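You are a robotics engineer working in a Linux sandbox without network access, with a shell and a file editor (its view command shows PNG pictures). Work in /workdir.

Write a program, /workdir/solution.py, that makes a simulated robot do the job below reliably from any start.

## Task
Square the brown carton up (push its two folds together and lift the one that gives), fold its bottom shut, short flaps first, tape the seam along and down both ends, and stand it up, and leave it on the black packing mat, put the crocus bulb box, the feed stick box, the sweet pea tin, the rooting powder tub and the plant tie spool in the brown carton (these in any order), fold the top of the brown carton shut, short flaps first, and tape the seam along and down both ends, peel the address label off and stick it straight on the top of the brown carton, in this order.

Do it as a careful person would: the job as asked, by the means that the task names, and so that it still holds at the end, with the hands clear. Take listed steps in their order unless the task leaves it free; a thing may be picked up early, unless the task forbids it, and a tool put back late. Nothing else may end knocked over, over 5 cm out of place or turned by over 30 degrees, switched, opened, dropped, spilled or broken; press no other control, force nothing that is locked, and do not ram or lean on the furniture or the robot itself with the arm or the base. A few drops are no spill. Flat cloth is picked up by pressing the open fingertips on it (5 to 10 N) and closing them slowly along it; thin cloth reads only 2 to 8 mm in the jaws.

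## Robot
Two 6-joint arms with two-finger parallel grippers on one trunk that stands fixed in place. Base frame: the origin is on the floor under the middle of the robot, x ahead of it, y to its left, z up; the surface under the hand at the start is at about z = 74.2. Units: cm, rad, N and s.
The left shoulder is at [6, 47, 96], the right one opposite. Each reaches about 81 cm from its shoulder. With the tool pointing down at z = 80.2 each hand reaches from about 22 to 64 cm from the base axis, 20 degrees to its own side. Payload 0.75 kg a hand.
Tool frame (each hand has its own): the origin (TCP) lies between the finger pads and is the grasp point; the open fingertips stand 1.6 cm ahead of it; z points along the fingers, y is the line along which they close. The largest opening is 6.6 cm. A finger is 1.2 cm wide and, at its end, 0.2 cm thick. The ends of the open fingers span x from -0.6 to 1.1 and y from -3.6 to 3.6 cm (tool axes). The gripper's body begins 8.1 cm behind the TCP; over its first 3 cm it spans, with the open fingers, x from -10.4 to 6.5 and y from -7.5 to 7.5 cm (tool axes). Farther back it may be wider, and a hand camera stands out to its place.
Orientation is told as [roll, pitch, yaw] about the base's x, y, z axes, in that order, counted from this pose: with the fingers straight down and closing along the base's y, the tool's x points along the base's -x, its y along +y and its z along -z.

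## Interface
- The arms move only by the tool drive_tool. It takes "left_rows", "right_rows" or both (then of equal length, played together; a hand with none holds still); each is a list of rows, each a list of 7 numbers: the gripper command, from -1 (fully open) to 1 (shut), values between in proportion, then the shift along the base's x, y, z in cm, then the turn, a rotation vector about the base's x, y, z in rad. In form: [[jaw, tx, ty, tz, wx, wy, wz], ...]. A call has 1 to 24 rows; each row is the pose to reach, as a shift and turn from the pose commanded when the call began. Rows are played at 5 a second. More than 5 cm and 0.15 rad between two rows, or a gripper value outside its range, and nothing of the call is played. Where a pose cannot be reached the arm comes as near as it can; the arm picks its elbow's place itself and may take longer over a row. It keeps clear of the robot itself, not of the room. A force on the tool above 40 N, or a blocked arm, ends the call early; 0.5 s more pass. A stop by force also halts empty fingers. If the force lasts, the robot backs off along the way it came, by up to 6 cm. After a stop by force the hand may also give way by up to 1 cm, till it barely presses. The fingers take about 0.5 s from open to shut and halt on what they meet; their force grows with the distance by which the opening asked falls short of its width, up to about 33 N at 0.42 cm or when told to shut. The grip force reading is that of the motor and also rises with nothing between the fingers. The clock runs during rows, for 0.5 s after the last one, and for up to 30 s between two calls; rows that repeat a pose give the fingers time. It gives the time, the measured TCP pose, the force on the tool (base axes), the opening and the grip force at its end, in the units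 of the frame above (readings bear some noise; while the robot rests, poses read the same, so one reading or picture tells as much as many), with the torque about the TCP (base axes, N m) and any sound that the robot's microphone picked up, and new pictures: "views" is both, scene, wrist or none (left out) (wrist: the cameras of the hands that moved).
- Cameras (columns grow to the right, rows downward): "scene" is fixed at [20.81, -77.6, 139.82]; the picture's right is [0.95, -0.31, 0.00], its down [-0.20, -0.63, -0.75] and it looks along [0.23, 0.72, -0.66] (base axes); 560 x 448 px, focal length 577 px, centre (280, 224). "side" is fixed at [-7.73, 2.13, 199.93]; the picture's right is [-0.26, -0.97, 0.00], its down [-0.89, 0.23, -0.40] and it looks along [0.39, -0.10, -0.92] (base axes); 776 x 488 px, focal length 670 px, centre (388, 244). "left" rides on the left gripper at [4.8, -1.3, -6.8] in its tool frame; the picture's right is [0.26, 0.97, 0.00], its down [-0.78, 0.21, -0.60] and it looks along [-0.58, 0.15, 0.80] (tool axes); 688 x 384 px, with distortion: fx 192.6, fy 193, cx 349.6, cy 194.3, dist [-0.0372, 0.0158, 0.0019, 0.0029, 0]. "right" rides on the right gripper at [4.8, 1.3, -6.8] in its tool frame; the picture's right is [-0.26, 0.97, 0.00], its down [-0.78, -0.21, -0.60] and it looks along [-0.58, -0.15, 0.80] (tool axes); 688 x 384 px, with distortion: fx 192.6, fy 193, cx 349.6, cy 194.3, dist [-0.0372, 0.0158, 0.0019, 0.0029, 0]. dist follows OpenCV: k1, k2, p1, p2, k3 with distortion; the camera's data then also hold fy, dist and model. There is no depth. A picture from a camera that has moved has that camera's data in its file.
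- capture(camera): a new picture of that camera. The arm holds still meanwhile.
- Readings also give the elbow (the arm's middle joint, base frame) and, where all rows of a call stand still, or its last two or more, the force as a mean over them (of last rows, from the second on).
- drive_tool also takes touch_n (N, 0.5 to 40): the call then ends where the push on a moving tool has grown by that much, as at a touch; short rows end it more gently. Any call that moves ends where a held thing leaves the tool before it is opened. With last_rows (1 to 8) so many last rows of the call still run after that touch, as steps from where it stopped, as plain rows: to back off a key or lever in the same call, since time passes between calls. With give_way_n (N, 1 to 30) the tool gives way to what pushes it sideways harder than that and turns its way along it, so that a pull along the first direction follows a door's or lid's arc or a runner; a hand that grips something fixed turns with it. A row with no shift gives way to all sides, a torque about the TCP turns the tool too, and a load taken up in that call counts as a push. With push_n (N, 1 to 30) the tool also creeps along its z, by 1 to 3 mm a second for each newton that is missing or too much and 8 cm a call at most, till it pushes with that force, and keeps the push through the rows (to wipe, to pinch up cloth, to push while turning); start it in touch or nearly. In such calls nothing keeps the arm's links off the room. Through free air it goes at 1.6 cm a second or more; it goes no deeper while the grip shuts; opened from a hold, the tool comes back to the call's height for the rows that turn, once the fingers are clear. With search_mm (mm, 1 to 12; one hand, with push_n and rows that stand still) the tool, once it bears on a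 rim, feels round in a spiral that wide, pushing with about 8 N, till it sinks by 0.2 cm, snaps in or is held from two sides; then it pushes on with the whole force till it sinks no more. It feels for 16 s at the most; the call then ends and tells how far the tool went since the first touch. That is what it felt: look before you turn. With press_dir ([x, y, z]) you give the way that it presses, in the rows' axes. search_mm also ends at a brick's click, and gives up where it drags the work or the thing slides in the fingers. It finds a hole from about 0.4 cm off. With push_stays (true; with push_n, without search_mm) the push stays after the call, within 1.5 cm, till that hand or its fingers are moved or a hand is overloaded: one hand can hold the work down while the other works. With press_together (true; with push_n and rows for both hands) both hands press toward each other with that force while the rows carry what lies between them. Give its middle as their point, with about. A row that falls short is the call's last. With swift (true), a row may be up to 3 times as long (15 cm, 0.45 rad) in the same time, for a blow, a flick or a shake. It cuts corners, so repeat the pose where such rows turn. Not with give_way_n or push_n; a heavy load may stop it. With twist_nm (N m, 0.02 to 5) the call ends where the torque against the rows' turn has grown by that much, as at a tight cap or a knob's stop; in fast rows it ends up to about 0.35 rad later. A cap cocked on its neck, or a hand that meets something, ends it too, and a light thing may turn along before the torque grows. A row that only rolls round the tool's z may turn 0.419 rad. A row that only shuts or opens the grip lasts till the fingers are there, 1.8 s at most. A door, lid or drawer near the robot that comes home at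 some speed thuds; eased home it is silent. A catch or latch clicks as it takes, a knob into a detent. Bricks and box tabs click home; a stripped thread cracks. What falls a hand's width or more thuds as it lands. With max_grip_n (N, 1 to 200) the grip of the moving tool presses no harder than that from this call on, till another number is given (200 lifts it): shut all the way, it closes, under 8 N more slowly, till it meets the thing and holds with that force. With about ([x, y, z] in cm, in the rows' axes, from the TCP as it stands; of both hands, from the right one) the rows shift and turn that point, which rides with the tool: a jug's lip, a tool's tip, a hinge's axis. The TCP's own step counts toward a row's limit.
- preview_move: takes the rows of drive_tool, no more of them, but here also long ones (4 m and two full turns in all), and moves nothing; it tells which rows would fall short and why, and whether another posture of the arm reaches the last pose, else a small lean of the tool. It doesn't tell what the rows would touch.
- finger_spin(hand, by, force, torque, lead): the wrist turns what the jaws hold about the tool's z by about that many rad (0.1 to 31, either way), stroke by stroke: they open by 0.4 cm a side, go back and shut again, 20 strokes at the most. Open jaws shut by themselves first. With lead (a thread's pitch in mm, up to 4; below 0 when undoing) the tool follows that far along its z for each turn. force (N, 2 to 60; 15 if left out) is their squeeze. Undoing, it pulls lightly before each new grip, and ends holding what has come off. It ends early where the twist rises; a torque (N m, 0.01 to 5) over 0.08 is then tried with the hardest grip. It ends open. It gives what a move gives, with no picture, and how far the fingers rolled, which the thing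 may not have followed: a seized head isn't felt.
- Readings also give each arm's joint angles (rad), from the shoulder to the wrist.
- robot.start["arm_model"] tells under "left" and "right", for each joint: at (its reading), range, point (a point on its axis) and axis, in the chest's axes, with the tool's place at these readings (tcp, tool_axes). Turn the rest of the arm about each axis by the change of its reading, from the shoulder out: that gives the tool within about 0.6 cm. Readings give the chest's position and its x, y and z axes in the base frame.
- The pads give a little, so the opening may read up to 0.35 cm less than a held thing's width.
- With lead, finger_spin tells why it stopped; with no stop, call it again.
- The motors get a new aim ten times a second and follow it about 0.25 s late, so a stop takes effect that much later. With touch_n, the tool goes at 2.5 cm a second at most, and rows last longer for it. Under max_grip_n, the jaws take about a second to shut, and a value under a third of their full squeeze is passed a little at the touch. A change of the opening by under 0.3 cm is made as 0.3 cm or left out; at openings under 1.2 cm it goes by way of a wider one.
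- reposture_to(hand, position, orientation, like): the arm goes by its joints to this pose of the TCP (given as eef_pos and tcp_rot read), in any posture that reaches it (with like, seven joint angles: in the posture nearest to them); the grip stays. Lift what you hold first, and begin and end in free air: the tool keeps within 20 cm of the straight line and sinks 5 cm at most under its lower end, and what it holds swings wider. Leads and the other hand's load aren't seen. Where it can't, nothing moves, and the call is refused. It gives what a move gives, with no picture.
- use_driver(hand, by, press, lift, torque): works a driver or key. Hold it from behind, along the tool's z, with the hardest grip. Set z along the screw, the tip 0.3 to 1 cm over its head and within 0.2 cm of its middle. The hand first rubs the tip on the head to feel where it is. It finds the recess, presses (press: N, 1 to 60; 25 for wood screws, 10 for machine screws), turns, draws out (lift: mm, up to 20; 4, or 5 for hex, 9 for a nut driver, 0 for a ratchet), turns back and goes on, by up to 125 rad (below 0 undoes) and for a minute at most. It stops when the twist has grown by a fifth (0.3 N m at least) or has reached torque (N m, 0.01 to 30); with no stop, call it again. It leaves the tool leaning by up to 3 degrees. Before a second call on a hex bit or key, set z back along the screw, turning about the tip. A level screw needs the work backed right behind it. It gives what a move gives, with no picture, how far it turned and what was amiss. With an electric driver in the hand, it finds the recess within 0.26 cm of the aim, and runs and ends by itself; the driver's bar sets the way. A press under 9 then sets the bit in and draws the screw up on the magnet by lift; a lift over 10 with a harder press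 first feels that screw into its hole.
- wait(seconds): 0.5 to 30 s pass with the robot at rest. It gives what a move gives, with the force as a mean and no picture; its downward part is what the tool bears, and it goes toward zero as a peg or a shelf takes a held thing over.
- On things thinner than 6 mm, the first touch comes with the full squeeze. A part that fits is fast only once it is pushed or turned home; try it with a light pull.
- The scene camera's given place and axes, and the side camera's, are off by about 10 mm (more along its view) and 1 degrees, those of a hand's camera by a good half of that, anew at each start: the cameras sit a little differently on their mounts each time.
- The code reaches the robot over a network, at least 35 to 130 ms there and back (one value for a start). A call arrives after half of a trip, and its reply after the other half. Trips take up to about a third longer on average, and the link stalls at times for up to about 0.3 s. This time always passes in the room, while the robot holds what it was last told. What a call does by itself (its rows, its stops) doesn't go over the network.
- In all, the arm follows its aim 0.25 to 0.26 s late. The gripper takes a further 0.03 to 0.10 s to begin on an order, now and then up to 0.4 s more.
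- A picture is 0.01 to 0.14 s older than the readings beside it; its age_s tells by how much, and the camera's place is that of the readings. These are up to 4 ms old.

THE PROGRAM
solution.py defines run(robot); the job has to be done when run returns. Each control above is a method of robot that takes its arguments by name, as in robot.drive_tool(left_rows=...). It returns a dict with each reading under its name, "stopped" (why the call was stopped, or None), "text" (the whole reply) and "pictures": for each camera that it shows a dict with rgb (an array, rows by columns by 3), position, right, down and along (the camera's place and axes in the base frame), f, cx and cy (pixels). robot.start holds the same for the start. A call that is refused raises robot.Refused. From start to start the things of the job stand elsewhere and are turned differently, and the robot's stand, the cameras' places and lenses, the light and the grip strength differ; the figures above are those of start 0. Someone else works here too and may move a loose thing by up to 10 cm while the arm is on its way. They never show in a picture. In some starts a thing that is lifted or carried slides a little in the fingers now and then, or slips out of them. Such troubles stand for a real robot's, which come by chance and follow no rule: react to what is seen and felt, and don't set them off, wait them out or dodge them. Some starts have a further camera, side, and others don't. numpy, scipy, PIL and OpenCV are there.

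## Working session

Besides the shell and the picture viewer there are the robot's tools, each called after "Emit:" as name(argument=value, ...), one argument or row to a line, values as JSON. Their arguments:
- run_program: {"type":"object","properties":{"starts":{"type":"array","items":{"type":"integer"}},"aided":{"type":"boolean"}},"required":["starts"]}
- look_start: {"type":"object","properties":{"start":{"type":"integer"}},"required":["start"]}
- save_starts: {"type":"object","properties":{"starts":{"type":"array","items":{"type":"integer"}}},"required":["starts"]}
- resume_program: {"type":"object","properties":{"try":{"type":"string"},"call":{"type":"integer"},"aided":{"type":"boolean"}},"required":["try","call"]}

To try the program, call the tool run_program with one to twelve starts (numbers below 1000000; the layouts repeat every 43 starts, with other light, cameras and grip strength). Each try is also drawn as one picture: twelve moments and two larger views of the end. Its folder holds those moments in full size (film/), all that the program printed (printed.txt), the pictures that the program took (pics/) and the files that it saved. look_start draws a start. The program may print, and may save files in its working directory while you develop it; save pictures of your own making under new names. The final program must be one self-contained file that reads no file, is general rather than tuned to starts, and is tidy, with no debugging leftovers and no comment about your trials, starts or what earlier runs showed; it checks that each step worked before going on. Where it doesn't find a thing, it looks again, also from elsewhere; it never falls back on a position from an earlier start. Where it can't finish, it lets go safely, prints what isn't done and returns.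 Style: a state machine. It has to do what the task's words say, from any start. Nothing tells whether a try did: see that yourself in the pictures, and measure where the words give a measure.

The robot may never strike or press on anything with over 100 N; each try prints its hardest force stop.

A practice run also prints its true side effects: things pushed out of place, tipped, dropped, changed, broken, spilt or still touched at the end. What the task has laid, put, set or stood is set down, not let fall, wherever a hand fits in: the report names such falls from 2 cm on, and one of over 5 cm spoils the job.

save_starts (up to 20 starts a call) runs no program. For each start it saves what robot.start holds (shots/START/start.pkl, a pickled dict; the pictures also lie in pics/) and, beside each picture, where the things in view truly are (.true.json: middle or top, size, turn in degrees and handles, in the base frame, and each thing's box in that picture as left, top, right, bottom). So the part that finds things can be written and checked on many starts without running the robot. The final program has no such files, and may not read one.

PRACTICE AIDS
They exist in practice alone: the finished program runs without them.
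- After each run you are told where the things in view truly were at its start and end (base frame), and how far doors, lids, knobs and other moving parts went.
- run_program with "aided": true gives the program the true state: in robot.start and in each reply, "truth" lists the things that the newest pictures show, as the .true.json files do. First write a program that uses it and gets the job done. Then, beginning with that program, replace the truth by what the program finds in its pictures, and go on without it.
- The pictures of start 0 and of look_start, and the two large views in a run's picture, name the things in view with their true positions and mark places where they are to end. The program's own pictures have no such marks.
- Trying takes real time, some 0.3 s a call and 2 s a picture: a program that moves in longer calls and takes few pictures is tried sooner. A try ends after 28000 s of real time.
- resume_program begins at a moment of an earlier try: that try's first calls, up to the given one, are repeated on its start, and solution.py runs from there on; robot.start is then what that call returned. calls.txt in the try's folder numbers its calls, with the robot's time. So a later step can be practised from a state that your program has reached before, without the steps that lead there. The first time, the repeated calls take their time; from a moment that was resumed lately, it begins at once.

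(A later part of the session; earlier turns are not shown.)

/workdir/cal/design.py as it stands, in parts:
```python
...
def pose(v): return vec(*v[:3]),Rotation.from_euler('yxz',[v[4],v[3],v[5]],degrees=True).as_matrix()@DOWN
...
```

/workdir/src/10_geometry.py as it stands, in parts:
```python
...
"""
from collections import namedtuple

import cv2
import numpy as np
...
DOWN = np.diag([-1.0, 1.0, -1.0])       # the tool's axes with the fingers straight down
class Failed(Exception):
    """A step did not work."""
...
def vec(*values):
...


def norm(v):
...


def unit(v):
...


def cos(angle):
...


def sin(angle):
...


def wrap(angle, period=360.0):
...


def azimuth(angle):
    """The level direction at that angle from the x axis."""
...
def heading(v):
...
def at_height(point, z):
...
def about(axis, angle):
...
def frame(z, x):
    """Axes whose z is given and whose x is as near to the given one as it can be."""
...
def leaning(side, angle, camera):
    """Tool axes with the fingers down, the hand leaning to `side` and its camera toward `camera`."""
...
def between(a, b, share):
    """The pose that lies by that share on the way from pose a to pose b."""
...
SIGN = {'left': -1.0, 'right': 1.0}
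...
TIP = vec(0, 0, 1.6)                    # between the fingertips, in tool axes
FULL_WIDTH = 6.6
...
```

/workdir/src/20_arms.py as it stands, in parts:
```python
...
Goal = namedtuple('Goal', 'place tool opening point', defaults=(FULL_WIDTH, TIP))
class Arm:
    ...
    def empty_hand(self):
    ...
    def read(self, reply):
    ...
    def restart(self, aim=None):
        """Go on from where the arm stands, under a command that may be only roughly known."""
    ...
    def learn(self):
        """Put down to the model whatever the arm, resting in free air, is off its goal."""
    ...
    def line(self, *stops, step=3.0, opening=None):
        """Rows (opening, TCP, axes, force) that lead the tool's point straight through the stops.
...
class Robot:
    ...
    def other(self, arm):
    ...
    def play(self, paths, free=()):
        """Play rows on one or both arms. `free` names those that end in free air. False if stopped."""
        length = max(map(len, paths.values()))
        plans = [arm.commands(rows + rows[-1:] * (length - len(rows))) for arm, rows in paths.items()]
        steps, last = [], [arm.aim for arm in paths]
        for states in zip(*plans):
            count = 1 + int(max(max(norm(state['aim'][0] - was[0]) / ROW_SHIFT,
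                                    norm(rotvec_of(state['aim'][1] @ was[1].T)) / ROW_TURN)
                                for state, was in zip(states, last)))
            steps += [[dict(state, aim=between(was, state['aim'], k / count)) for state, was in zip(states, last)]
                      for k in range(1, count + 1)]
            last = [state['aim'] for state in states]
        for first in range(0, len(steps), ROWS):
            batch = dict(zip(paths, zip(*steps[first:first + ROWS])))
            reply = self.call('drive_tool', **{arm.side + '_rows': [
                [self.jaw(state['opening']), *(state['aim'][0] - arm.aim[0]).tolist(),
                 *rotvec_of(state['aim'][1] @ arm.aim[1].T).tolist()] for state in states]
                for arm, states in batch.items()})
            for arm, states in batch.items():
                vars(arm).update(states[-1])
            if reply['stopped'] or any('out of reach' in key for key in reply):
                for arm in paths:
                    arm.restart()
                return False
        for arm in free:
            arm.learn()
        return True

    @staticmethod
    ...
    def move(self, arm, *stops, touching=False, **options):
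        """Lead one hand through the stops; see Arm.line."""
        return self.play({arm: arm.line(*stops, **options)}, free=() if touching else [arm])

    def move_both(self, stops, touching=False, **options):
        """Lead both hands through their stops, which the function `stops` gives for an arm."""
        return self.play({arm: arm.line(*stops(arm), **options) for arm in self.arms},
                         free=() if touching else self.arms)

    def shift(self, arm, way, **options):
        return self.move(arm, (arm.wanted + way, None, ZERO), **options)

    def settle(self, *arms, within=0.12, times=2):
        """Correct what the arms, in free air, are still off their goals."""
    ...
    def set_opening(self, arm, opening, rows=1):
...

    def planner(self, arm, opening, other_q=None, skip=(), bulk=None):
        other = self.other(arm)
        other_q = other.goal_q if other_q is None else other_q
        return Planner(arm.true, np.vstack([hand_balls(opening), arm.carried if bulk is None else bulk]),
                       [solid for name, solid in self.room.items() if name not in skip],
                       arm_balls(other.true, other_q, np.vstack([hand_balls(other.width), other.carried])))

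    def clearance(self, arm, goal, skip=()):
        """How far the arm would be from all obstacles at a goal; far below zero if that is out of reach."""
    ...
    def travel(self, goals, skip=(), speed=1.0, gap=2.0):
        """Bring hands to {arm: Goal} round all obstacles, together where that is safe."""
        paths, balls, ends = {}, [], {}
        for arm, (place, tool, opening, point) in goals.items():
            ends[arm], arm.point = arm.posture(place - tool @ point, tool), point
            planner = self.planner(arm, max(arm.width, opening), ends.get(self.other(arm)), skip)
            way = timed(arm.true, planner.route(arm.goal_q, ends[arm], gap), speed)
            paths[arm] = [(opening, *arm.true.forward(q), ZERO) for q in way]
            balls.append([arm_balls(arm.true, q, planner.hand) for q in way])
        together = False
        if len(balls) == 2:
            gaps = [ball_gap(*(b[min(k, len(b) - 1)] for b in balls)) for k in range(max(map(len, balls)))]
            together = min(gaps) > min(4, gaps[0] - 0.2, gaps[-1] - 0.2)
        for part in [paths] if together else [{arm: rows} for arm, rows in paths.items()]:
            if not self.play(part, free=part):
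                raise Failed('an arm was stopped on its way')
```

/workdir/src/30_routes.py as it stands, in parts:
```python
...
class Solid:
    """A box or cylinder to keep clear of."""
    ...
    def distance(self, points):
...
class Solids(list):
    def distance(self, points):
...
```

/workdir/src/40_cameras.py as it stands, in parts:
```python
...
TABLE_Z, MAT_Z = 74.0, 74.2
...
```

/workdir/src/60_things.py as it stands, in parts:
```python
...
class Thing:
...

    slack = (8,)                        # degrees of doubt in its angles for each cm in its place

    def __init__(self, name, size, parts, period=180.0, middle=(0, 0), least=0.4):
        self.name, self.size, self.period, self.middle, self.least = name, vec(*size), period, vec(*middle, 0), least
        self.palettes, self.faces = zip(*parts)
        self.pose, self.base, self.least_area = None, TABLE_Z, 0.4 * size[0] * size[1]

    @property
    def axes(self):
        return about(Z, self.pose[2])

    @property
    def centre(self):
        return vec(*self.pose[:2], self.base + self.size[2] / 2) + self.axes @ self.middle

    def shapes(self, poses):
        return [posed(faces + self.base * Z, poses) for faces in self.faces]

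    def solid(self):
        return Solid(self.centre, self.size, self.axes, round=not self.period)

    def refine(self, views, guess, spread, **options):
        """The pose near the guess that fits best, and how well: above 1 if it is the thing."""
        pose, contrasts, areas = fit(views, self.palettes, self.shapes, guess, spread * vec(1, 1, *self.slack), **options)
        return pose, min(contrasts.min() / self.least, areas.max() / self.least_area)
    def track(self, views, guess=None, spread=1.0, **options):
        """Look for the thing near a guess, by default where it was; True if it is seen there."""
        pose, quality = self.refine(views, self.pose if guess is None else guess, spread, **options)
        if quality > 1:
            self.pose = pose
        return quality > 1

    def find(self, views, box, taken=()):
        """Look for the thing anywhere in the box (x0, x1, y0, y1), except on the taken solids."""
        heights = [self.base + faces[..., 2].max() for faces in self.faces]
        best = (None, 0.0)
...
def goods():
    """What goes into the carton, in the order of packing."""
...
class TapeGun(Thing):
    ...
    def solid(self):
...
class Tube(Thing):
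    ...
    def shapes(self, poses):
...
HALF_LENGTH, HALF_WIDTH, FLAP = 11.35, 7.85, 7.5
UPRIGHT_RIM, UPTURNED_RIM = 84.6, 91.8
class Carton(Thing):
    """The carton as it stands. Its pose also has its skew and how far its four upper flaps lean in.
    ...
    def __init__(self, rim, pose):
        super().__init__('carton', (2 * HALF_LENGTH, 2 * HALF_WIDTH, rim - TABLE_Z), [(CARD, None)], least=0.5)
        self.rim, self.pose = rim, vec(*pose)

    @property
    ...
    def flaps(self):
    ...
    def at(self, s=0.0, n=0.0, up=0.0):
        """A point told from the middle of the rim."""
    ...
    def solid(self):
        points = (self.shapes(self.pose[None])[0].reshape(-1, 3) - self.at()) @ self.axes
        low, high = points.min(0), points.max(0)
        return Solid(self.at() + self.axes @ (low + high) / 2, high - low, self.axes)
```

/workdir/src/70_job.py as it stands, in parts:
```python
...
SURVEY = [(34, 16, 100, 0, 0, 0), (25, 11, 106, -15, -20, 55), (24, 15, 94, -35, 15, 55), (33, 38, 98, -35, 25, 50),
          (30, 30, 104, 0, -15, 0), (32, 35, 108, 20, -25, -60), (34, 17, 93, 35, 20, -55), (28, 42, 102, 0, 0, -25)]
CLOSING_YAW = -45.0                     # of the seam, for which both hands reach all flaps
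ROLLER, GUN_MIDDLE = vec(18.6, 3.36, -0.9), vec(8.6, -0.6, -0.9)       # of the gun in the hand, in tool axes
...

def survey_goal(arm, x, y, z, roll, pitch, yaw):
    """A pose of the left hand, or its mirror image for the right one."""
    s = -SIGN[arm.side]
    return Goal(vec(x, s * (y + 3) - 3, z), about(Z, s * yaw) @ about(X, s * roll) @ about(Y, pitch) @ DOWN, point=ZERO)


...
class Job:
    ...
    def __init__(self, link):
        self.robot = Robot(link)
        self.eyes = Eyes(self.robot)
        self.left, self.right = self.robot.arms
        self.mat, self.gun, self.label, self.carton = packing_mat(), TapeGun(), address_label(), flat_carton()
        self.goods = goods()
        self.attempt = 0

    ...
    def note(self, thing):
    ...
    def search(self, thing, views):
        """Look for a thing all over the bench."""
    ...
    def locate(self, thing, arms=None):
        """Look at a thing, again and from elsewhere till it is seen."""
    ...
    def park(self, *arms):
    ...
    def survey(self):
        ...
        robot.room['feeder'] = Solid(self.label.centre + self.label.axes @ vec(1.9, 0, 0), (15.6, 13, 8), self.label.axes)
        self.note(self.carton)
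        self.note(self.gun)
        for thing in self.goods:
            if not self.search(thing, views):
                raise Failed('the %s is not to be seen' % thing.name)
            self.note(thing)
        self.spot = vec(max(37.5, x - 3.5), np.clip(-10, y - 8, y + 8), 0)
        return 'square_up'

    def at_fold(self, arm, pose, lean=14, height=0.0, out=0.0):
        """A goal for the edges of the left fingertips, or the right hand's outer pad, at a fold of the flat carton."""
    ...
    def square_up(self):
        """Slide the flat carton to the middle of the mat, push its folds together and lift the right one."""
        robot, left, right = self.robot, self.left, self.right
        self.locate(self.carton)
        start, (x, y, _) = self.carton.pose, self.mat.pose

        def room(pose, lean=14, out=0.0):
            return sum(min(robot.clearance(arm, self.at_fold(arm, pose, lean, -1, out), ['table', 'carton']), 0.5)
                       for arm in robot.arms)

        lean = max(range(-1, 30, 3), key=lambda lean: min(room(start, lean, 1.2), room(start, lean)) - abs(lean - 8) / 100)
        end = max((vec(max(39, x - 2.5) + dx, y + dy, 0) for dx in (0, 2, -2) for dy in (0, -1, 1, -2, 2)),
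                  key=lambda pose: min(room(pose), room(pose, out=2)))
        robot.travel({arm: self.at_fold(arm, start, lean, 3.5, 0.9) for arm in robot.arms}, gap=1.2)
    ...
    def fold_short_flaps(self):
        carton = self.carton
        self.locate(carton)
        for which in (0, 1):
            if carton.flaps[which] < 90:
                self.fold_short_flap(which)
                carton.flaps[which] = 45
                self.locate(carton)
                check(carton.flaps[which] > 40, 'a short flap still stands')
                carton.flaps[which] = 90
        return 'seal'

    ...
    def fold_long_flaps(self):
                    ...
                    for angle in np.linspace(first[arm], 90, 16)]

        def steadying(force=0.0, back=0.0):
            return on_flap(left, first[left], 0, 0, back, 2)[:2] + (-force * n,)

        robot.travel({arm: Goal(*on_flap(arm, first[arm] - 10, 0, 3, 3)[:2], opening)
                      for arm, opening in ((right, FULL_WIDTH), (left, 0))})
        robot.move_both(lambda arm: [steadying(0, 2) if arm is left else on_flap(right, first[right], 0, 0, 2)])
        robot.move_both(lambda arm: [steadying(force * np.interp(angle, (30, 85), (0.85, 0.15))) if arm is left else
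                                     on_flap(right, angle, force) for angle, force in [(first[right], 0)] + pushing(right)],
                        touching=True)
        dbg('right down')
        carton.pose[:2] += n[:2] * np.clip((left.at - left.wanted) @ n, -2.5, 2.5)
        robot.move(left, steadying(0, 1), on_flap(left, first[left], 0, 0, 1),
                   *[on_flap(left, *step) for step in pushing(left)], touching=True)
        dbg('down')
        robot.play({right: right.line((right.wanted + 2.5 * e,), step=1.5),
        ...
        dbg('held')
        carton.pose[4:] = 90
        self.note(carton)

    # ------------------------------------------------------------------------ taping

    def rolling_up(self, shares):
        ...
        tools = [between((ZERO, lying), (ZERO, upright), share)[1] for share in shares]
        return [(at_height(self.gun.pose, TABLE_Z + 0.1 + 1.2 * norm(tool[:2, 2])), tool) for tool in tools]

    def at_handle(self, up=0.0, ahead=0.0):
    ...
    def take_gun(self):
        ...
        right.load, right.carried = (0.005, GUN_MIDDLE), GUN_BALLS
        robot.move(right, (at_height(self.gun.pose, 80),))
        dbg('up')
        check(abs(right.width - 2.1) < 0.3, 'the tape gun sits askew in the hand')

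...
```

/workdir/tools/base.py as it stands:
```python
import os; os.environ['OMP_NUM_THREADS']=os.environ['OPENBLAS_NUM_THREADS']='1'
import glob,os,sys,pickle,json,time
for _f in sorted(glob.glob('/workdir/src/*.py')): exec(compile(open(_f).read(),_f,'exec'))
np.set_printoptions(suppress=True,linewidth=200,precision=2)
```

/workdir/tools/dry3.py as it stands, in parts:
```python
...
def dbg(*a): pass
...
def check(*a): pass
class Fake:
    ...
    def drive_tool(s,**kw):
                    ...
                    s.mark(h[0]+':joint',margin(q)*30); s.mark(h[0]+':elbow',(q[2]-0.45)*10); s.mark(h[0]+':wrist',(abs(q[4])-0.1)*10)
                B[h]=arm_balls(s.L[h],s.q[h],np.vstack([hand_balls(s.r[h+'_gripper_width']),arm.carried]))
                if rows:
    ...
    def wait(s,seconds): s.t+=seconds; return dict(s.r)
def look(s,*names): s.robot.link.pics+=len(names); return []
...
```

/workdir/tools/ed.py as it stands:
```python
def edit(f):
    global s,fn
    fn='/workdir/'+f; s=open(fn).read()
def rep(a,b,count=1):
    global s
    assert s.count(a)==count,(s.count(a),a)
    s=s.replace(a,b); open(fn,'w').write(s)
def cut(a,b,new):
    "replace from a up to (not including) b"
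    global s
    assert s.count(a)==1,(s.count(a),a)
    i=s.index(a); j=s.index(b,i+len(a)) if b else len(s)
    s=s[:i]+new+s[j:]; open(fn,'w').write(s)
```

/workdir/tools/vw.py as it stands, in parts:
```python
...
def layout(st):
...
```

```bash
cd /workdir; cat > tmp/e.py <<'E'
import sys; sys.path.insert(0,'tools')
from ed import *
edit('src/70_job.py')
rep("(30, 85), (0.85, 0.15)","(30, 85), (0.7, 0.15)")
rep("""        return [(at_height(self.gun.pose, TABLE_Z + 0.1 + 1.2 * norm(tool[:2, 2])), tool) for tool in tools]
""","""        aside = np.clip(35 + self.gun.pose[1] - self.carton.pose[1], 0, 6) * np.clip(4 * shares - 0.5, 0, 1)
        return [(at_height(self.gun.pose, TABLE_Z + 0.1 + 1.2 * norm(tool[:2, 2])) - way * Y, tool)
                for tool, way in zip(tools, aside)]
""")
rep("        robot.move(right, (at_height(self.gun.pose, 80),))\n","        robot.shift(right, 4.7 * Z)\n")
rep("""        self.locate(self.carton)
        return 'done'
""","""        return 'turn_over' if self.carton.rim == UPTURNED_RIM else 'done'
""")
rep("""    # ------------------------------------------------------------------------ taping
""",'''    def turn_over(self):
        """Take the carton by two opposite corners, roll it over in the air and stand it on its taped bottom."""
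        robot, carton = self.robot, self.carton
        self.locate(carton)
        start, end = carton.at(0, 0, -6.7), at_height(self.spot, MAT_Z + 7)
        top = vec(min(start[0], end[0], 38) - 1, (start[1] + end[1]) / 2, 94.5)
        over = about(carton.e - carton.n, 180) @ carton.axes
        landed = about(Z, CLOSING_YAW - carton.pose[2]) @ over

        def at_corner(arm, middle, axes, pitch, force=10.0, out=0.0):
            e, n, up = axes.T
            corner, inward = SIGN[arm.side] * (HALF_LENGTH * e - HALF_WIDTH * n), SIGN[arm.side] * unit(n - e)
            return (middle + corner + inward * (3.3 - out - 0.6 * abs(sin(pitch))),
                    frame(inward * cos(pitch) - up * sin(pitch), up), -force * unit(corner))

        def hold(steps, **options):
            robot.move_both(lambda arm: [at_corner(arm, *step) for step in steps], touching=True, step=9, **options)

        robot.travel({arm: Goal(*at_corner(arm, start, carton.axes, 30, 0, 6)[:2]) for arm in robot.arms})
        robot.settle(*robot.arms)
        hold([(start, carton.axes, 30, 0, out) for out in (4, 2, 1.2, 0.6, 0.2)]
             + [(start, carton.axes, 30, force) for force in (2, 5, 8, 10, 10)])
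        span = norm(self.left.at - self.right.at)
        dbg('held %.2f' % span)
        hold([(start + (top - start) * [t * t, t * t, t], carton.axes, 30 - 20 * t) for t in np.linspace(0, 1, 9)]
             + [(top, about(carton.e - carton.n, angle) @ carton.axes, 10 * cos(angle)) for angle in range(5, 181, 5)])
        dbg('rolled %.2f' % norm(self.left.at - self.right.at))
        hold([(end + (top - end) * [t * t, t * t, t], between((end, landed), (top, over), t)[1], 28 * t - 38)
              for t in np.linspace(1, 0.04, 13)] + [(end - down * Z, landed, -38) for down in (0, 0.4, 0.8, 0.8)])
        dbg('landed %.2f' % norm(self.left.at - self.right.at))
        hold([(end + up * Z, landed, -38, force, out)
              for force, out, up in ((5, 0, -0.4), (0, 0, 0), (0, 1, 0), (0, 3, 0), (0, 5, 1), (0, 7, 4), (0, 8, 8), (0, 8, 12))])
        self.carton = Carton(UPRIGHT_RIM, (*end[:2], CLOSING_YAW + 90, 0, 0, 0, 0, 0))
        self.note(self.carton)
        return 'open_top'

    def open_top(self):
        """Bend the long top flaps outward, to make way for the hand."""
        robot, carton = self.robot, self.carton
        self.locate(carton)

        def in_flap(arm, angle, force=0.0, up=0.0):
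            out = -SIGN[arm.side] * carton.n
            face = out * cos(angle) - Z * sin(angle)
            return (carton.at(0, 0, up) + 7.5 * out + 5.5 * (out * sin(angle) + Z * cos(angle)) - 0.6 * face,
                    leaning(out, 40, out), force * face)

        robot.travel({arm: Goal(*in_flap(arm, -25, 0, 6)[:2], 0) for arm in robot.arms})
        robot.settle(*robot.arms)
        robot.move_both(lambda arm: [in_flap(arm, -25), in_flap(arm, -10, 1)]
                        + [in_flap(arm, angle, 2) for angle in np.linspace(0, 75, 9)], touching=True, step=1.5)
        dbg('splayed')
        robot.wait(2)
        robot.move_both(lambda arm: [in_flap(arm, 55, 0, 1), in_flap(arm, 20, 0, 3), in_flap(arm, 20, 0, 9)], step=2)
        carton.pose[6:] = -35
        self.note(carton)
        self.locate(carton)
        check(max(carton.flaps[2:]) < -20, 'a long top flap is still in the way')
        return 'swing_round'

    def swing_round(self):
        """Take the carton by an end wall and turn it on the mat to where it is packed and shut."""
        robot, right, carton = self.robot, self.right, self.carton
        start, end = carton.pose[:3], vec(*self.spot[:2], CLOSING_YAW + 180)

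        def on_wall(share, up):
            x, y, yaw = start + (end - start) * share
            return vec(x, y, carton.rim + up) - 11.2 * azimuth(yaw), leaning(-azimuth(yaw + 90), 12, azimuth(yaw + 90))

        robot.travel({self.left: survey_goal(self.left, *SURVEY[-1]), right: Goal(*on_wall(0, 10), 5)})
        robot.move(right, on_wall(0, -0.3))
        robot.settle(right)
        robot.set_opening(right, 0, rows=2)
        dbg('wall')
        check(0.1 < right.width < 0.8, 'the end wall is not in the hand')
        robot.move(right, *[on_wall(share, -0.2) for share in np.linspace(0, 1, 13)], step=2, touching=True)
        robot.set_opening(right, 4.3)
        robot.shift(right, 11 * Z)
        carton.pose = vec(*end[:2], CLOSING_YAW, *carton.pose[[3, 5, 4, 7, 6]])
        self.note(carton)
        self.locate(carton)
        return 'done'

    # ------------------------------------------------------------------------ taping
''')
edit('src/60_things.py')
cut("        points = (self.shapes(self.pose[None])[0].reshape(-1, 3) - self.at()) @ self.axes",None,'''        flaps = [Solid(face.mean(0), (norm(face[1] - face[0]), 1.5, FLAP), frame(face[2] - face[1], face[1] - face[0]))
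                 for face in self.shapes(self.pose[None])[0][0, -4:]]
        return Solids([super().solid()] + flaps)

''')
E
python3 tmp/e.py; python3 tools/dry3.py gap=0.3 | sed 's/square_up\[[^]]*\]//' | awk 'NF>1' | cut -c1-200
```

```text
0 stand_on_top[r:stand 0.0] seal[l:planter -0.7] 
3  stand_on_top[r:stand 0.0] 
4  seal[l:planter -0.0] 
6 seal[l:planter -0.7] 
10  seal[l:planter -0.0] 
19  stand_on_top[r:stand 0.1] seal[l:planter -0.7] 
26 stand_on_top[r:stand 0.0] 
35  stand_on_top[r:stand 0.1] seal[l:planter -0.0] 
38  stand_on_top[r:stand 0.0] 
```

```bash
cd /workdir; ./mk -r 096 done FIRST=turn_over FLAPS=top
```

```text
096_start9 168; 
```

Emit:
resume_program(
  try="096_start9",
  call=168,
  aided=true,
)

```text
start 9: the program ran to its end; ended at 350 s after 25 calls; force stops 0; side effects: none; picture: runs/097_start9/film.png
truly, at the start (base frame, cm): brown carton middle [43.5, 0.5, 74.4], turned -90.0 degrees; black packing mat top [43.5, -7.0, 74.2], turned 90.0 degrees; crocus bulb box middle [34.0, 24.7, 76.0], turned 116.0 degrees; brown carton inside top [39.0, 0.5, 82.0], turned -90.0 degrees; feed stick box middle [46.3, 31.3, 75.2], turned -90.0 degrees; sweet pea tin middle [55.9, 26.1, 75.1], turned -70.0 degrees; rooting powder tub middle [63.9, 21.2, 76.0], turned -90.0 degrees; plant tie spool middle [64.1, 12.9, 76.0], turned -165.0 degrees; address label middle [66.5, -17.0, 81.5], turned -90.0 degrees; brown carton back bottom flap middle [34.6, -14.5, 75.3], turned to 0.0 degrees (shut 90.0, open 0.0); brown carton back wall middle [43.5, -14.5, 75.3], turned to 178.0 degrees (shut 90.0, open 0.0); brown carton front bottom flap middle [34.6, 0.5, 74.4], turned to 0.0 degrees (shut 90.0, open 0.0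); brown carton left bottom flap middle [35.0, 4.0, 75.0], turned to 0.0 degrees (shut 90.0, open 0.0); brown carton left wall middle [43.5, 4.0, 75.0], turned to 2.0 degrees (shut 90.0, open 0.0); brown carton back top flap middle [52.4, -14.5, 75.3], turned to 0.0 degrees (shut 90.0, open 0.0); brown carton front top flap middle [52.4, 0.5, 74.4], turned to 0.0 degrees (shut 90.0, open 0.0)
truly, at the end (base frame, cm): brown carton middle [34.1, -4.3, 79.4], turned 44.0 degrees; black packing mat top [43.5, -7.0, 74.2], turned 90.0 degrees; crocus bulb box middle [34.0, 24.7, 76.0], turned 116.0 degrees; brown carton inside top [39.5, -9.8, 75.0], turned 44.0 degrees; feed stick box middle [46.3, 31.3, 75.2], turned -90.0 degrees; sweet pea tin middle [55.9, 26.1, 75.1], turned -70.0 degrees; rooting powder tub middle [63.9, 21.2, 76.0], turned -90.0 degrees; plant tie spool middle [64.1, 12.9, 76.0], turned -165.0 degrees; address label middle [66.5, -17.0, 81.5], turned -90.0 degrees; brown carton front top flap middle [32.4, -2.6, 87.4], turned to -39.5 degrees (shut 90.0, open 0.0); brown carton left top flap middle [31.5, -17.6, 87.9], turned to 0.0 degrees (shut 90.0, open 0.0); brown carton right top flap middle [47.5, -1.9, 87.9], turned to -0.0 degrees (shut 90.0, open 0.0); brown carton back top flap middle [46.7, -16.9, 87.4], turned to -39.9 degrees (shut 90.0, open 0.0); brown carton left wall middle [31.5, -17.6, 79.4], turned to 89.2 degrees (shut 90.0, open 0.0); brown carton right wall middle [47.6, -1.9, 79.4], turned to 89.2 degrees (shut 90.0, open 0.0); brown carton back wall middle [45.0, -15.2, 79.4], turned to 90.8 degrees (shut 90.0, open 0.0)
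truly, parts that move: brown carton back bottom flap turns from 90 (shut) to 0 (open) degrees: 0 at the start, -1.4 to 90.7 on the way, 90.3 at the end; brown carton back wall turns from 90 (shut) to 0 (open) degrees: 178 at the start, 87.7 to 178 on the way, 90.8 at the end; brown carton front bottom flap turns from 90 (shut) to 0 (open) degrees: 0 at the start, -0.3 to 90.6 on the way, 90.5 at the end; brown carton left bottom flap turns from 90 (shut) to 0 (open) degrees: 0 at the start, 0 to 95.2 on the way, 93.8 at the end; brown carton left wall turns from 90 (shut) to 0 (open) degrees: 2 at the start, 2 to 92.3 on the way, 89.2 at the end; brown carton back top flap turns from 90 (shut) to 0 (open) degrees: 0 at the start, -74.2 to 5.6 on the way, -39.9 at the end; brown carton front top flap turns from 90 (shut) to 0 (open) degrees: 0 at the start, -73.8 to 3.2 on the way, -39.5 at the end; brown carton right bottom flap turns from 90 (shut) to 0 (open) degrees: 96.9 at the start, 93.3 to 96.9 on the way, 93.3 at the end
== #168 t298 turn_over
#172 see carton [ 38.7 -12.2 -45.1  -1.2  90.   90.   90.   90. ] q1.6 moved 0.1 carton off [0.1 0.6 0.1]_[44.6 -6.4 86.8] y135 t90 bw90 lw89 rw89
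#176 held 21.58 l[ 0.1 -0.1  0.4] F[-6 15  4] w6.6 r[0.3 0.1 0.2] F[  0 -11   2] w6.6 _[44.7 -6.5 86.9] y136 t90 bw90 ltf0 lw89 rtf0 rw89
#178 rolled 20.77 l[-0.3 -0.3  0.3] F[ 6  3 -3] w6.6 r[-0.4  0.3 -0.3] F[ 3 -7 -4] w6.6 _[31.5 -5.5 92.9] y44 t91 bw90 ltf0 lw89 rtf0 rw89
#179 landed 20.91 l[-0.  -0.4  0.8] F[-3 12  4] w6.6 r[-0.1  0.6  0.6] F[ -7 -10  11] w6.6 _[34.2 -4.3 79.4] y44 t90 bw90 ftf0 ltf0 lw89 rtf0 rw89
== #180 t326 open_top
#184 see carton [ 39.2 -10.1  44.1   0.    6.5   2.2   4.8   6.1] q1.7 moved 0.2 carton off [ 0.3 -0.1 -0.1]_[34.1 -4.4 79.4] y44 t90 btf0 bw90 ftf0 ltf0 lw89 rtf0 rw89
#187 splayed l[ 0.2 -0.2  0.5] F[0 1 4] w0.0 r[0.  0.2 0.3] F[-6 -1  6] w0.0 _[34.1 -4.3 79.4] y44 t90 btf-73 bw90 ftf-72 ltf0 lw89 rtf0 rw89
#193 see carton [ 39.2 -10.   44.5  -0.2   6.5   1.8 -40.9 -12.8] q1.7 moved 0.1 carton off [ 0.3 -0.1 -0.5]_[34.1 -4.3 79.4] y44 t90 btf-39 bw90 ftf-39 ltf0 lw89 rtf0 rw89
Traceback Failed a long top flap is still in the way [('open_top', 1486), ('check', 29)]
end #193 t349 real 48
```

```bash
cd /workdir; python3 - <<'E'
exec(open('/workdir/tools/vw.py').read())
for st in [s for s in range(40) if s!=25]:
    L=layout(st); print(st,'m%.0f,%.0f'%tuple(L['mat'][:2]),' '.join('%s(%.0f,%.0f%s)'%(g.name.split()[0][:2] if g.period else g.name.split()[-1][:2],*L[g.name][:2],',%.0f'%L[g.name][2] if g.period else '') for g in goods() if g.name in L))
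E
sed -n 70,108p src/40_cameras.py
```

```text
0 m38,-22 fe(43,7,80) cr(31,15,-66) sw(53,14,3) tu(56,6) sp(55,-20)
1 m44,-12 fe(45,18,-87) cr(33,27,-2) sw(55,19,-78) tu(64,14) sp(47,27)
2 m44,-17 fe(60,23,-48) cr(34,7,-8) sw(46,9,21) tu(61,-3) sp(62,-15)
3 m38,-7 fe(34,36,9) cr(35,19,-77) sw(48,28,17) tu(58,9) sp(56,-9)
4 m38,-17 fe(40,25,-20) cr(31,9,-67) sw(43,14,2) tu(55,2) sp(57,-12)
5 m38,-12 fe(45,15,50) cr(30,16,-65) sw(56,-8,27) tu(55,13) sp(56,2)
6 m38,-22 fe(40,8,-87) cr(27,14,-60) sw(53,9,77) tu(57,0) sp(48,1)
7 m44,-17 fe(45,15,83) cr(34,21,-70) sw(32,11,-11) tu(60,17) sp(60,-10)
8 m44,-7 fe(45,22,-87) cr(33,24,45) sw(62,8,-88) tu(61,18) sp(61,27)
9 m44,-7 fe(46,31,-90) cr(34,25,-64) sw(56,26,-70) tu(64,21) sp(64,13)
10 m38,-17 fe(40,21,-7) cr(31,12,-87) sw(49,8,-41) tu(39,11) sp(58,10)
11 m38,-7 fe(42,19,-14) cr(33,30,-66) sw(56,31,73) tu(58,21) sp(56,10)
12 m44,-17 fe(44,19,-71) cr(33,10,-1) sw(51,7,-36) tu(60,10) sp(61,-9)
13 m44,-2 fe(51,31,59) cr(32,25,86) sw(34,41,73) tu(62,26) sp(62,15)
14 m44,-17 fe(45,12,-87) cr(32,19,65) sw(53,8,63) tu(64,-11) sp(62,15)
15 m44,-12 fe(46,24,-76) cr(33,23,-69) sw(55,21,81) tu(62,9) sp(44,12)
16 m44,-7 fe(45,27,79) cr(32,22,86) sw(55,27,-14) tu(62,16) sp(60,-5)
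17 m44,-22 fe(45,17,74) cr(36,7,-87) sw(60,11,23) tu(37,16) sp(48,6)
18 m44,-17 fe(54,16,-87) cr(38,21,-90) sw(33,8,76) tu(63,12) sp(60,-6)
19 m38,-22 fe(42,13,29) cr(38,3,-5) sw(55,10,48) tu(58,-14) sp(50,2)
20 m44,-17 fe(44,15,-80) cr(33,12,79) sw(53,11,-16) tu(62,15) sp(61,-7)
21 m38,-7 fe(42,25,-70) cr(33,27,-89) sw(54,19,-37) tu(57,27) sp(56,3)
22 m44,-22 fe(44,9,-80) cr(35,5,-73) sw(42,22,11) tu(56,11) sp(64,11)
23 m38,-12 fe(45,19,14) cr(31,19,30) sw(57,17,-12) tu(58,-3) sp(57,6)
24 m38,-12 fe(30,17,-48) cr(38,27,-1) sw(43,13,11) tu(55,15) sp(57,7)
26 m38,-7 fe(41,21,-88) cr(32,24,87) sw(49,19,-86) tu(42,30) sp(58,14)
27 m44,-17 fe(50,13,82) cr(36,16,-67) sw(51,26,-5) tu(62,-13) sp(62,-4)
28 m44,-17 fe(44,9,-64) cr(32,20,-69) sw(57,16,-88) tu(60,4) sp(62,-13)
29 m38,-12 fe(46,27,78) cr(30,13,-5) sw(33,25,-45) tu(57,12) sp(56,-9)
30 m44,-7 fe(44,36,24) cr(34,22,69) sw(60,17,-67) tu(48,18) sp(61,-7)
31 m44,-7 fe(62,7,82) cr(34,31,-77) sw(54,22,-87) tu(61,-5) sp(62,22)
32 m44,-12 fe(34,26,5) cr(35,14,-50) sw(58,20,74) tu(45,23) sp(52,12)
33 m38,-7 fe(39,24,-78) cr(30,33,-86) sw(49,22,61) tu(58,9) sp(55,-6)
34 m38,-12 fe(40,18,-87) cr(48,16,-87) sw(58,19,7) tu(59,-6) sp(57,5)
35 m38,-17 fe(40,19,-59) cr(29,16,-85) sw(56,16,17) tu(38,8) sp(52,8)
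36 m44,-12 fe(53,25,-72) cr(35,15,-23) sw(51,13,-89) tu(60,-12) sp(61,-4)
37 m38,-12 fe(41,18,-88) cr(38,30,53) sw(55,25,88) tu(51,14) sp(55,-10)
38 m38,-7 fe(40,32,-86) cr(42,19,-13) sw(57,1,62) tu(51,30) sp(55,10)
39 m38,-12 fe(40,21,-68) cr(30,13,63) sw(49,16,-87) tu(58,16) sp(56,-10)
class Eyes:
    """Takes pictures and knows where the cameras truly are."""

    def __init__(self, robot):
        self.robot = robot
        self.mounts = {}                # a hand's camera in tool axes, a fixed one in the base frame
        for name, picture in robot.link.start['pictures'].items():
            place = vec(*picture['position'])
            axes = frame(picture['along'], vec(*picture['right']))
            for arm in robot.arms:
                if arm.side == name:
                    place, axes = (place - arm.p) @ arm.tool, arm.tool.T @ axes
            self.mounts[name] = (place, axes)
        self.gains = {}                 # against each camera's colour cast

    def look(self, *names):
        views = [View(name, self.robot.call('capture', camera=name)['pictures'][name], self.robot.arms)
                 for name in names]
        return self.prepare(views)

    def prepare(self, views):
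        for view in views:
            self.put(view)
            view.mask_robot()
            view.gains = self.gains.get(view.name)
        return views

    def put(self, view):
        """Place the view's camera. Returns how it shifts and turns with its mount, joints and shoulder."""
        view.place, view.axes = place, axes = self.mounts[view.name]
        if view.name not in SIGN:
            return np.eye(6)
        linkage, q, _ = view.arms[view.name]
        p, tool = linkage.forward(q)
        view.place, view.axes = p + tool @ place, tool @ axes
        by_shoulder = np.eye(6)
        by_shoulder[:3, 3:] = np.cross(np.eye(3), view.place - linkage.shoulder).T
        return np.hstack([np.kron(np.eye(2), tool), linkage.jacobian(q, place), by_shoulder])
```

```bash
cd /workdir; cat > tmp/e.py <<'E'
import sys; sys.path.insert(0,'tools')
from ed import *
edit('src/60_things.py')
rep("""        self.pose, self.base, self.least_area = None, TABLE_Z, 0.4 * size[0] * size[1]
""","""        self.pose, self.base, self.least_area = None, TABLE_Z, 0.4 * size[0] * size[1]
        if not period:
            self.slack = (0,)
""")
rep("""        if quality > 1:
            self.pose = pose
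        return quality > 1
""","""        if quality > 1:
            self.take(pose)
        return quality > 1

    def take(self, pose):
        self.pose = pose
""")
rep("""        self.rim, self.pose = rim, vec(*pose)
""","""        self.rim, self.pose, self.flaps_seen = rim, vec(*pose), None

    def take(self, pose):
        \"\"\"Outlines tell the flaps' angles only roughly, so these are kept apart.\"\"\"
        self.pose[:4], self.flaps_seen = pose[:4], pose[4:]
""")
edit('src/20_arms.py')
rep('''        """Play rows on one or both arms. `free` names those that end in free air. False if stopped."""''','''        """Play rows on one or both arms. `free` names those that end in free air."""''')
rep("""                    arm.restart()
                return False
        for arm in free:
            arm.learn()
        return True
""","""                    arm.restart()
                raise Failed('an arm was stopped (%s)' % (reply['stopped'] or 'out of reach'))
        for arm in free:
            arm.learn()
""")
rep("        return self.play({arm: arm.line(*stops, **options)}","        self.play({arm: arm.line(*stops, **options)}")
rep("""        return self.play({arm: arm.line(*stops(arm), **options) for arm in self.arms},
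                         free=() if touching else self.arms)""","""        self.play({arm: arm.line(*stops(arm), **options) for arm in self.arms}, free=() if touching else self.arms)""")
rep("        return self.move(arm, (arm.wanted + way","        self.move(arm, (arm.wanted + way")
rep("""            if not self.play(part, free=part):
                raise Failed('an arm was stopped on its way')
""","""            self.play(part, free=part)
""")
rep("def planner(self, arm, opening, other_q=None, skip=(), bulk=None):","def planner(self, arm, opening, other_q=None, skip=()):")
rep("arm.carried if bulk is None else bulk]","arm.carried]")
edit('src/70_job.py')
rep("check(carton.flaps[which] > 40,","check(carton.flaps_seen[which] > 40,")
rep("carton.pose[6:] = -35","carton.flaps[2:] = SPLAYED")
rep("check(max(carton.flaps[2:]) < -20, 'a long top flap is still in the way')","check(carton.flaps_seen[2:].mean() < -15, 'the long top flaps are still in the way')")
rep("carton.pose[4:] = 90","carton.flaps[:] = 90")
rep("""        self.locate(carton)
        return 'done'
""","""        self.locate(carton)
        return 'pack'
""")
rep("""CLOSING_YAW = -45.0 ""","""SPLAYED = -40.0                         # how the long top flaps rest while the carton is packed
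SLOTS = {'feed stick box': (3.4, 0, 16), 'crocus bulb box': (-3.0, 0, -12), 'sweet pea tin': (3.7, 2.4, 10),
         'rooting powder tub': (-2.8, 4, -5), 'plant tie spool': (3.2, 4.6, 5)}     # across, above the floor, hand's roll
CLOSING_YAW = -45.0 """)
rep("""        self.goods = goods()
""","""        self.goods = goods()            # those that are still to be packed
        self.in_hand = None             # (arm, thing, the goal at which it was taken)
""")
rep("""        return 'square_up'

    def at_fold""","""        self.stage = vec(max(27.5, x - 11.5), self.spot[1] + 23, TABLE_Z)
        return 'make_room'

    def at_fold""")
rep("""def survey_goal(""",'''def astride(thing, place, turn, pitch, roll=0.0):
    """A goal for the fingers on both sides of a thing that stands at place (x, y, yaw, z)."""
    x, y, yaw, z = place
    tool = about(Z, yaw + turn) @ about(X, roll) @ about(Y, pitch) @ DOWN
    return Goal(vec(x, y, z + max(0.8, thing.size[2] - 2) + abs(roll) / 70), tool)


def survey_goal(''')
rep("""    # ------------------------------------------------------------------------ taping
""",'''    # ------------------------------------------------------------------------ the goods

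    def grips(self, arm, thing, place, need, pitches=PITCHES, rolls=(0, 12, -12), skip=()):
        """The ways (turn, pitch, roll) for a hand to be astride a thing there with room to spare, the handiest first."""
        ahead = heading(place[:2] - arm.true.shoulder[:2])
        turns = sorted(range(0, 360, 180 if thing.period else 30), key=lambda turn: abs(wrap(place[2] + turn - ahead)))
        for roll, pitch, turn in product(rolls, pitches, turns):
            goal = astride(thing, place, turn, pitch, roll)
            if self.robot.clearance(arm, goal._replace(place=goal.place + 0.6 * Z), (thing.name, *skip)) > need:
                yield turn, pitch, roll

    def plan(self, arm, thing, places, needs=(0.9, 0.3, -0.3), **options):
        """A grip on the thing, and the first of the places where it can be set down with that grip; or None."""
        for need in needs:
            tried = set()
            for grip in self.grips(arm, thing, thing.place, need, **options):
                for place in () if grip[1] in tried else places:
                    for release in self.grips(arm, thing, place, need, grip[1:2], (0,)):
                        return grip, place, release
                tried.add(grip[1])

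    def pick_up(self, arm, thing, grip):
        """Look at the thing from just above, take it and lift it."""
        robot, before = self.robot, thing.pose
        place, tool = astride(thing, thing.place, *grip)[:2]
        robot.travel({arm: Goal(place + 4 * Z - 8 * tool[:, 2], tool)})
        if not thing.track(self.eyes.look(arm.side)) or norm((thing.pose - before) * [1, 1, 0.1]) > 2.5:
            self.look_for(thing)
            raise Failed('the %s is not where it was' % thing.name)
        place, tool = astride(thing, thing.place, *grip)[:2]
        robot.move(arm, (place + 3 * Z, tool))
        robot.settle(arm)
        robot.move(arm, (place,), step=1, touching=True)
        dbg('astride')
        robot.set_opening(arm, 0, rows=2)
        self.in_hand = arm, thing, (place, tool)
        self.check_grip()
        del robot.room[thing.name]
        ends = np.outer([-1, 0, 1], thing.axes[:, 0]) * (thing.size[0] - thing.size[1]) / 2
        arm.carried = np.c_[(thing.centre + ends - place) @ tool + TIP, np.full(3, thing.size[1] / 2 + 0.2)]
        robot.move(arm, (place + 6 * Z,), step=2)
        dbg('lifted')

    def check_grip(self):
        arm, thing, _ = self.in_hand
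        check(-0.8 < arm.width - thing.size[1] < 0.6, 'the %s is not in the hand' % thing.name)

    def set_down(self, place, tool, up=6.0):
        """Carry the thing in the hand to above a place, lower it, let go and draw back."""
        robot, (arm, thing, _) = self.robot, self.in_hand
        robot.travel({arm: Goal(place + up * Z, tool, 0)}, speed=0.8)
        self.check_grip()
        robot.move(arm, (place + 2.5 * Z,), step=2.5)
        robot.settle(arm)
        robot.move(arm, (place + 0.1 * Z,), step=0.8, touching=True)
        dbg('set')
        robot.set_opening(arm, min(FULL_WIDTH, thing.size[1] + 1), rows=2)
        self.in_hand = None
        arm.empty_hand()
        robot.move(arm, (place + 4 * Z - 0.7 * tool[:, 2] * [1, 1, 0],), step=1.5, touching=True)
        robot.move(arm, (place + max(up, 9) * Z,), opening=FULL_WIDTH)

    def bring(self, arm, thing, places, **options):
        """Move a thing to the first of the places that will do. False if the arm has no way to."""
        self.park(self.robot.other(arm))
        plan = self.plan(arm, thing, places, **options)
        if plan:
            grip, place, release = plan
            self.pick_up(arm, thing, grip)
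            self.set_down(*astride(thing, place, *release)[:2])
            thing.pose, thing.base = vec(*place[:3]), place[3]
            self.note(thing)
        return bool(plan)

    def look_for(self, thing):
        """Look all over the bench for one of the goods."""
        robot, views, thing.base = self.robot, [], TABLE_Z
        for pose in (SURVEY[k] for k in (7, 4, 0, 5, 3, 1)):
            goals = {arm: survey_goal(arm, *pose) for arm in robot.arms}
            robot.travel({arm: goal for arm, goal in goals.items() if robot.clearance(arm, goal) > 2})
            views += self.eyes.look(*(SIGN if views else self.eyes.mounts))
            if len(views) > 5 and self.search(thing, views):
                return self.note(thing)
        raise Failed('the %s is not to be seen' % thing.name)

    def keep_out(self):
        """Where no goods may stand: round the carton's spot, and where goods pass from hand to hand."""
        return [Solid(at_height(self.spot, TABLE_Z), (33, 33, 20), round=True),
                Solid(self.stage, (13, 13, 20), round=True)]

    def is_in_the_way(self, thing):
        robot, zones = self.robot, self.keep_out()[:1 if thing is self.goods[0] else 2]
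        if any(thing.solid().distance(at_height(zone.centre, thing.centre[2])) < zone.half[0] for zone in zones):
            return True
        others = [name for name in robot.room if name != thing.name]
        if self.carton.flat and max(robot.clearance(self.left, self.at_fold(self.left, self.carton.pose, lean, 0, 0.9), others)
                                    for lean in (2, 14)) < -0.2:
            return True
        robot.room['open carton'] = Carton(UPRIGHT_RIM, (*self.spot[:2], CLOSING_YAW, 0, 0, 0, SPLAYED, SPLAYED)).solid()
        hemmed_in = not any(self.grips(self.left, thing, thing.place, 0.3, skip=[other.name for other in self.goods]))
        del robot.room['open carton']
        return hemmed_in

    def free_places(self, thing):
        """Places to the left of the mat that are clear of everything, the nearest first."""
        x, y = self.mat.pose[:2]
        solids = self.keep_out() + [other.solid() for other in self.goods if other is not thing]
        places = [vec(px, py, heading(vec(px, py) - self.left.true.shoulder[:2]), TABLE_Z)
                  for px in np.arange(x - 9, x + 19, 3) for py in np.arange(max(y + 31, 12), 50, 3)]
        places = [place for place in places
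                  if Solids(solids).distance(at_height(place, TABLE_Z + 1)) > thing.size[0] / 2 + 3.5]
        return sorted(places, key=lambda place: norm(place[:2] - thing.pose[:2]))

    def make_room(self):
        """Move aside the goods that will be in the way, or that no hand will get at once the carton stands."""
        for thing in sorted(self.goods, key=lambda thing: -thing.pose[1]):
            if not self.is_in_the_way(thing):
                continue
            if not self.bring(self.left, thing, self.free_places(thing), needs=(0.9, 0.3)):
                x, y = self.carton.pose[:2]
                check(self.carton.flat and thing.base == TABLE_Z
                      and self.bring(self.right, thing, [vec(x - 3, min(y + 12, 0), yaw, MAT_Z + 1.1) for yaw in (90, 60)]),
                      'no hand gets at the %s' % thing.name)
            return 'make_room'
        return 'square_up' if self.carton.flat else 'pack'

    def pack(self):
        """Put the next of the goods into the carton: the left hand brings it near, the right one puts it in."""
        robot, right, carton, thing = self.robot, self.right, self.carton, self.goods[0]
        options = dict(pitches=(-15, -10, -20, -5, -25), rolls=(0,))
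        grip = next(self.grips(right, thing, thing.place, 0.3, **options), None)
        if grip is None:
            places = [vec(*(self.stage[:2] + way), yaw, TABLE_Z) for way in product((0, 2), (0, 2, -2, 4)) for yaw in (65, 50, 80)]
            places = [place for place in places if any(self.grips(right, thing, place, 0.9, **options))]
            check(self.bring(self.left, thing, places), 'the %s cannot be brought to the carton' % thing.name)
            return 'pack'
        self.park(self.left)
        self.pick_up(right, thing, grip)
        across, up, roll = SLOTS[thing.name]
        slot = vec(*carton.at(0, across)[:2], carton.pose[2], FLOOR_Z + up)
        self.set_down(*astride(thing, slot, 0, grip[1], roll)[:2], up=20 - up)
        thing.pose, thing.base = slot[:3], slot[3]
        thing.track(self.eyes.look('right'))
        self.goods.pop(0)
        return 'pack' if self.goods else 'done'

    # ------------------------------------------------------------------------ taping
''')
rep("SPLAYED = -40.0","PITCHES = (0, -10, -20, 10, -30, 20, -40, -50)         # of a hand that takes a thing; below 0 toward its camera\nFLOOR_Z = 75.3\nSPLAYED = -40.0")
edit('src/10_geometry.py')
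rep("from collections import namedtuple\n","from collections import namedtuple\nfrom itertools import product\n")
edit('src/60_things.py')
rep("""    @property
    def centre(self):""","""    @property
    def place(self):
        return vec(*self.pose[:3], self.base)

    @property
    def flat(self):
        return self.size[2] < 2

    @property
    def centre(self):""")
E
python3 tmp/e.py; time python3 tools/dry3.py 0 1 2 3 gap=0 | cut -c1-400
```

```text
Traceback (most recent call last):
  File "/workdir/tools/dry3.py", line 53, in <module>
    link.low={}; new=globals()[state](job) if state.startswith('x_') else getattr(job,state)()
                                                                          ~~~~~~~~~~~~~~~~~~^^
  File "/workdir/src/70_job.py", line 233, in fold_short_flaps
    check(carton.flaps_seen[which] > 40, 'a short flap still stands')
          ~~~~~~~~~~~~~~~~~^^^^^^^
TypeError: 'NoneType' object is not subscriptable

real	0m2.577s
user	0m2.387s
sys	0m0.091s
```

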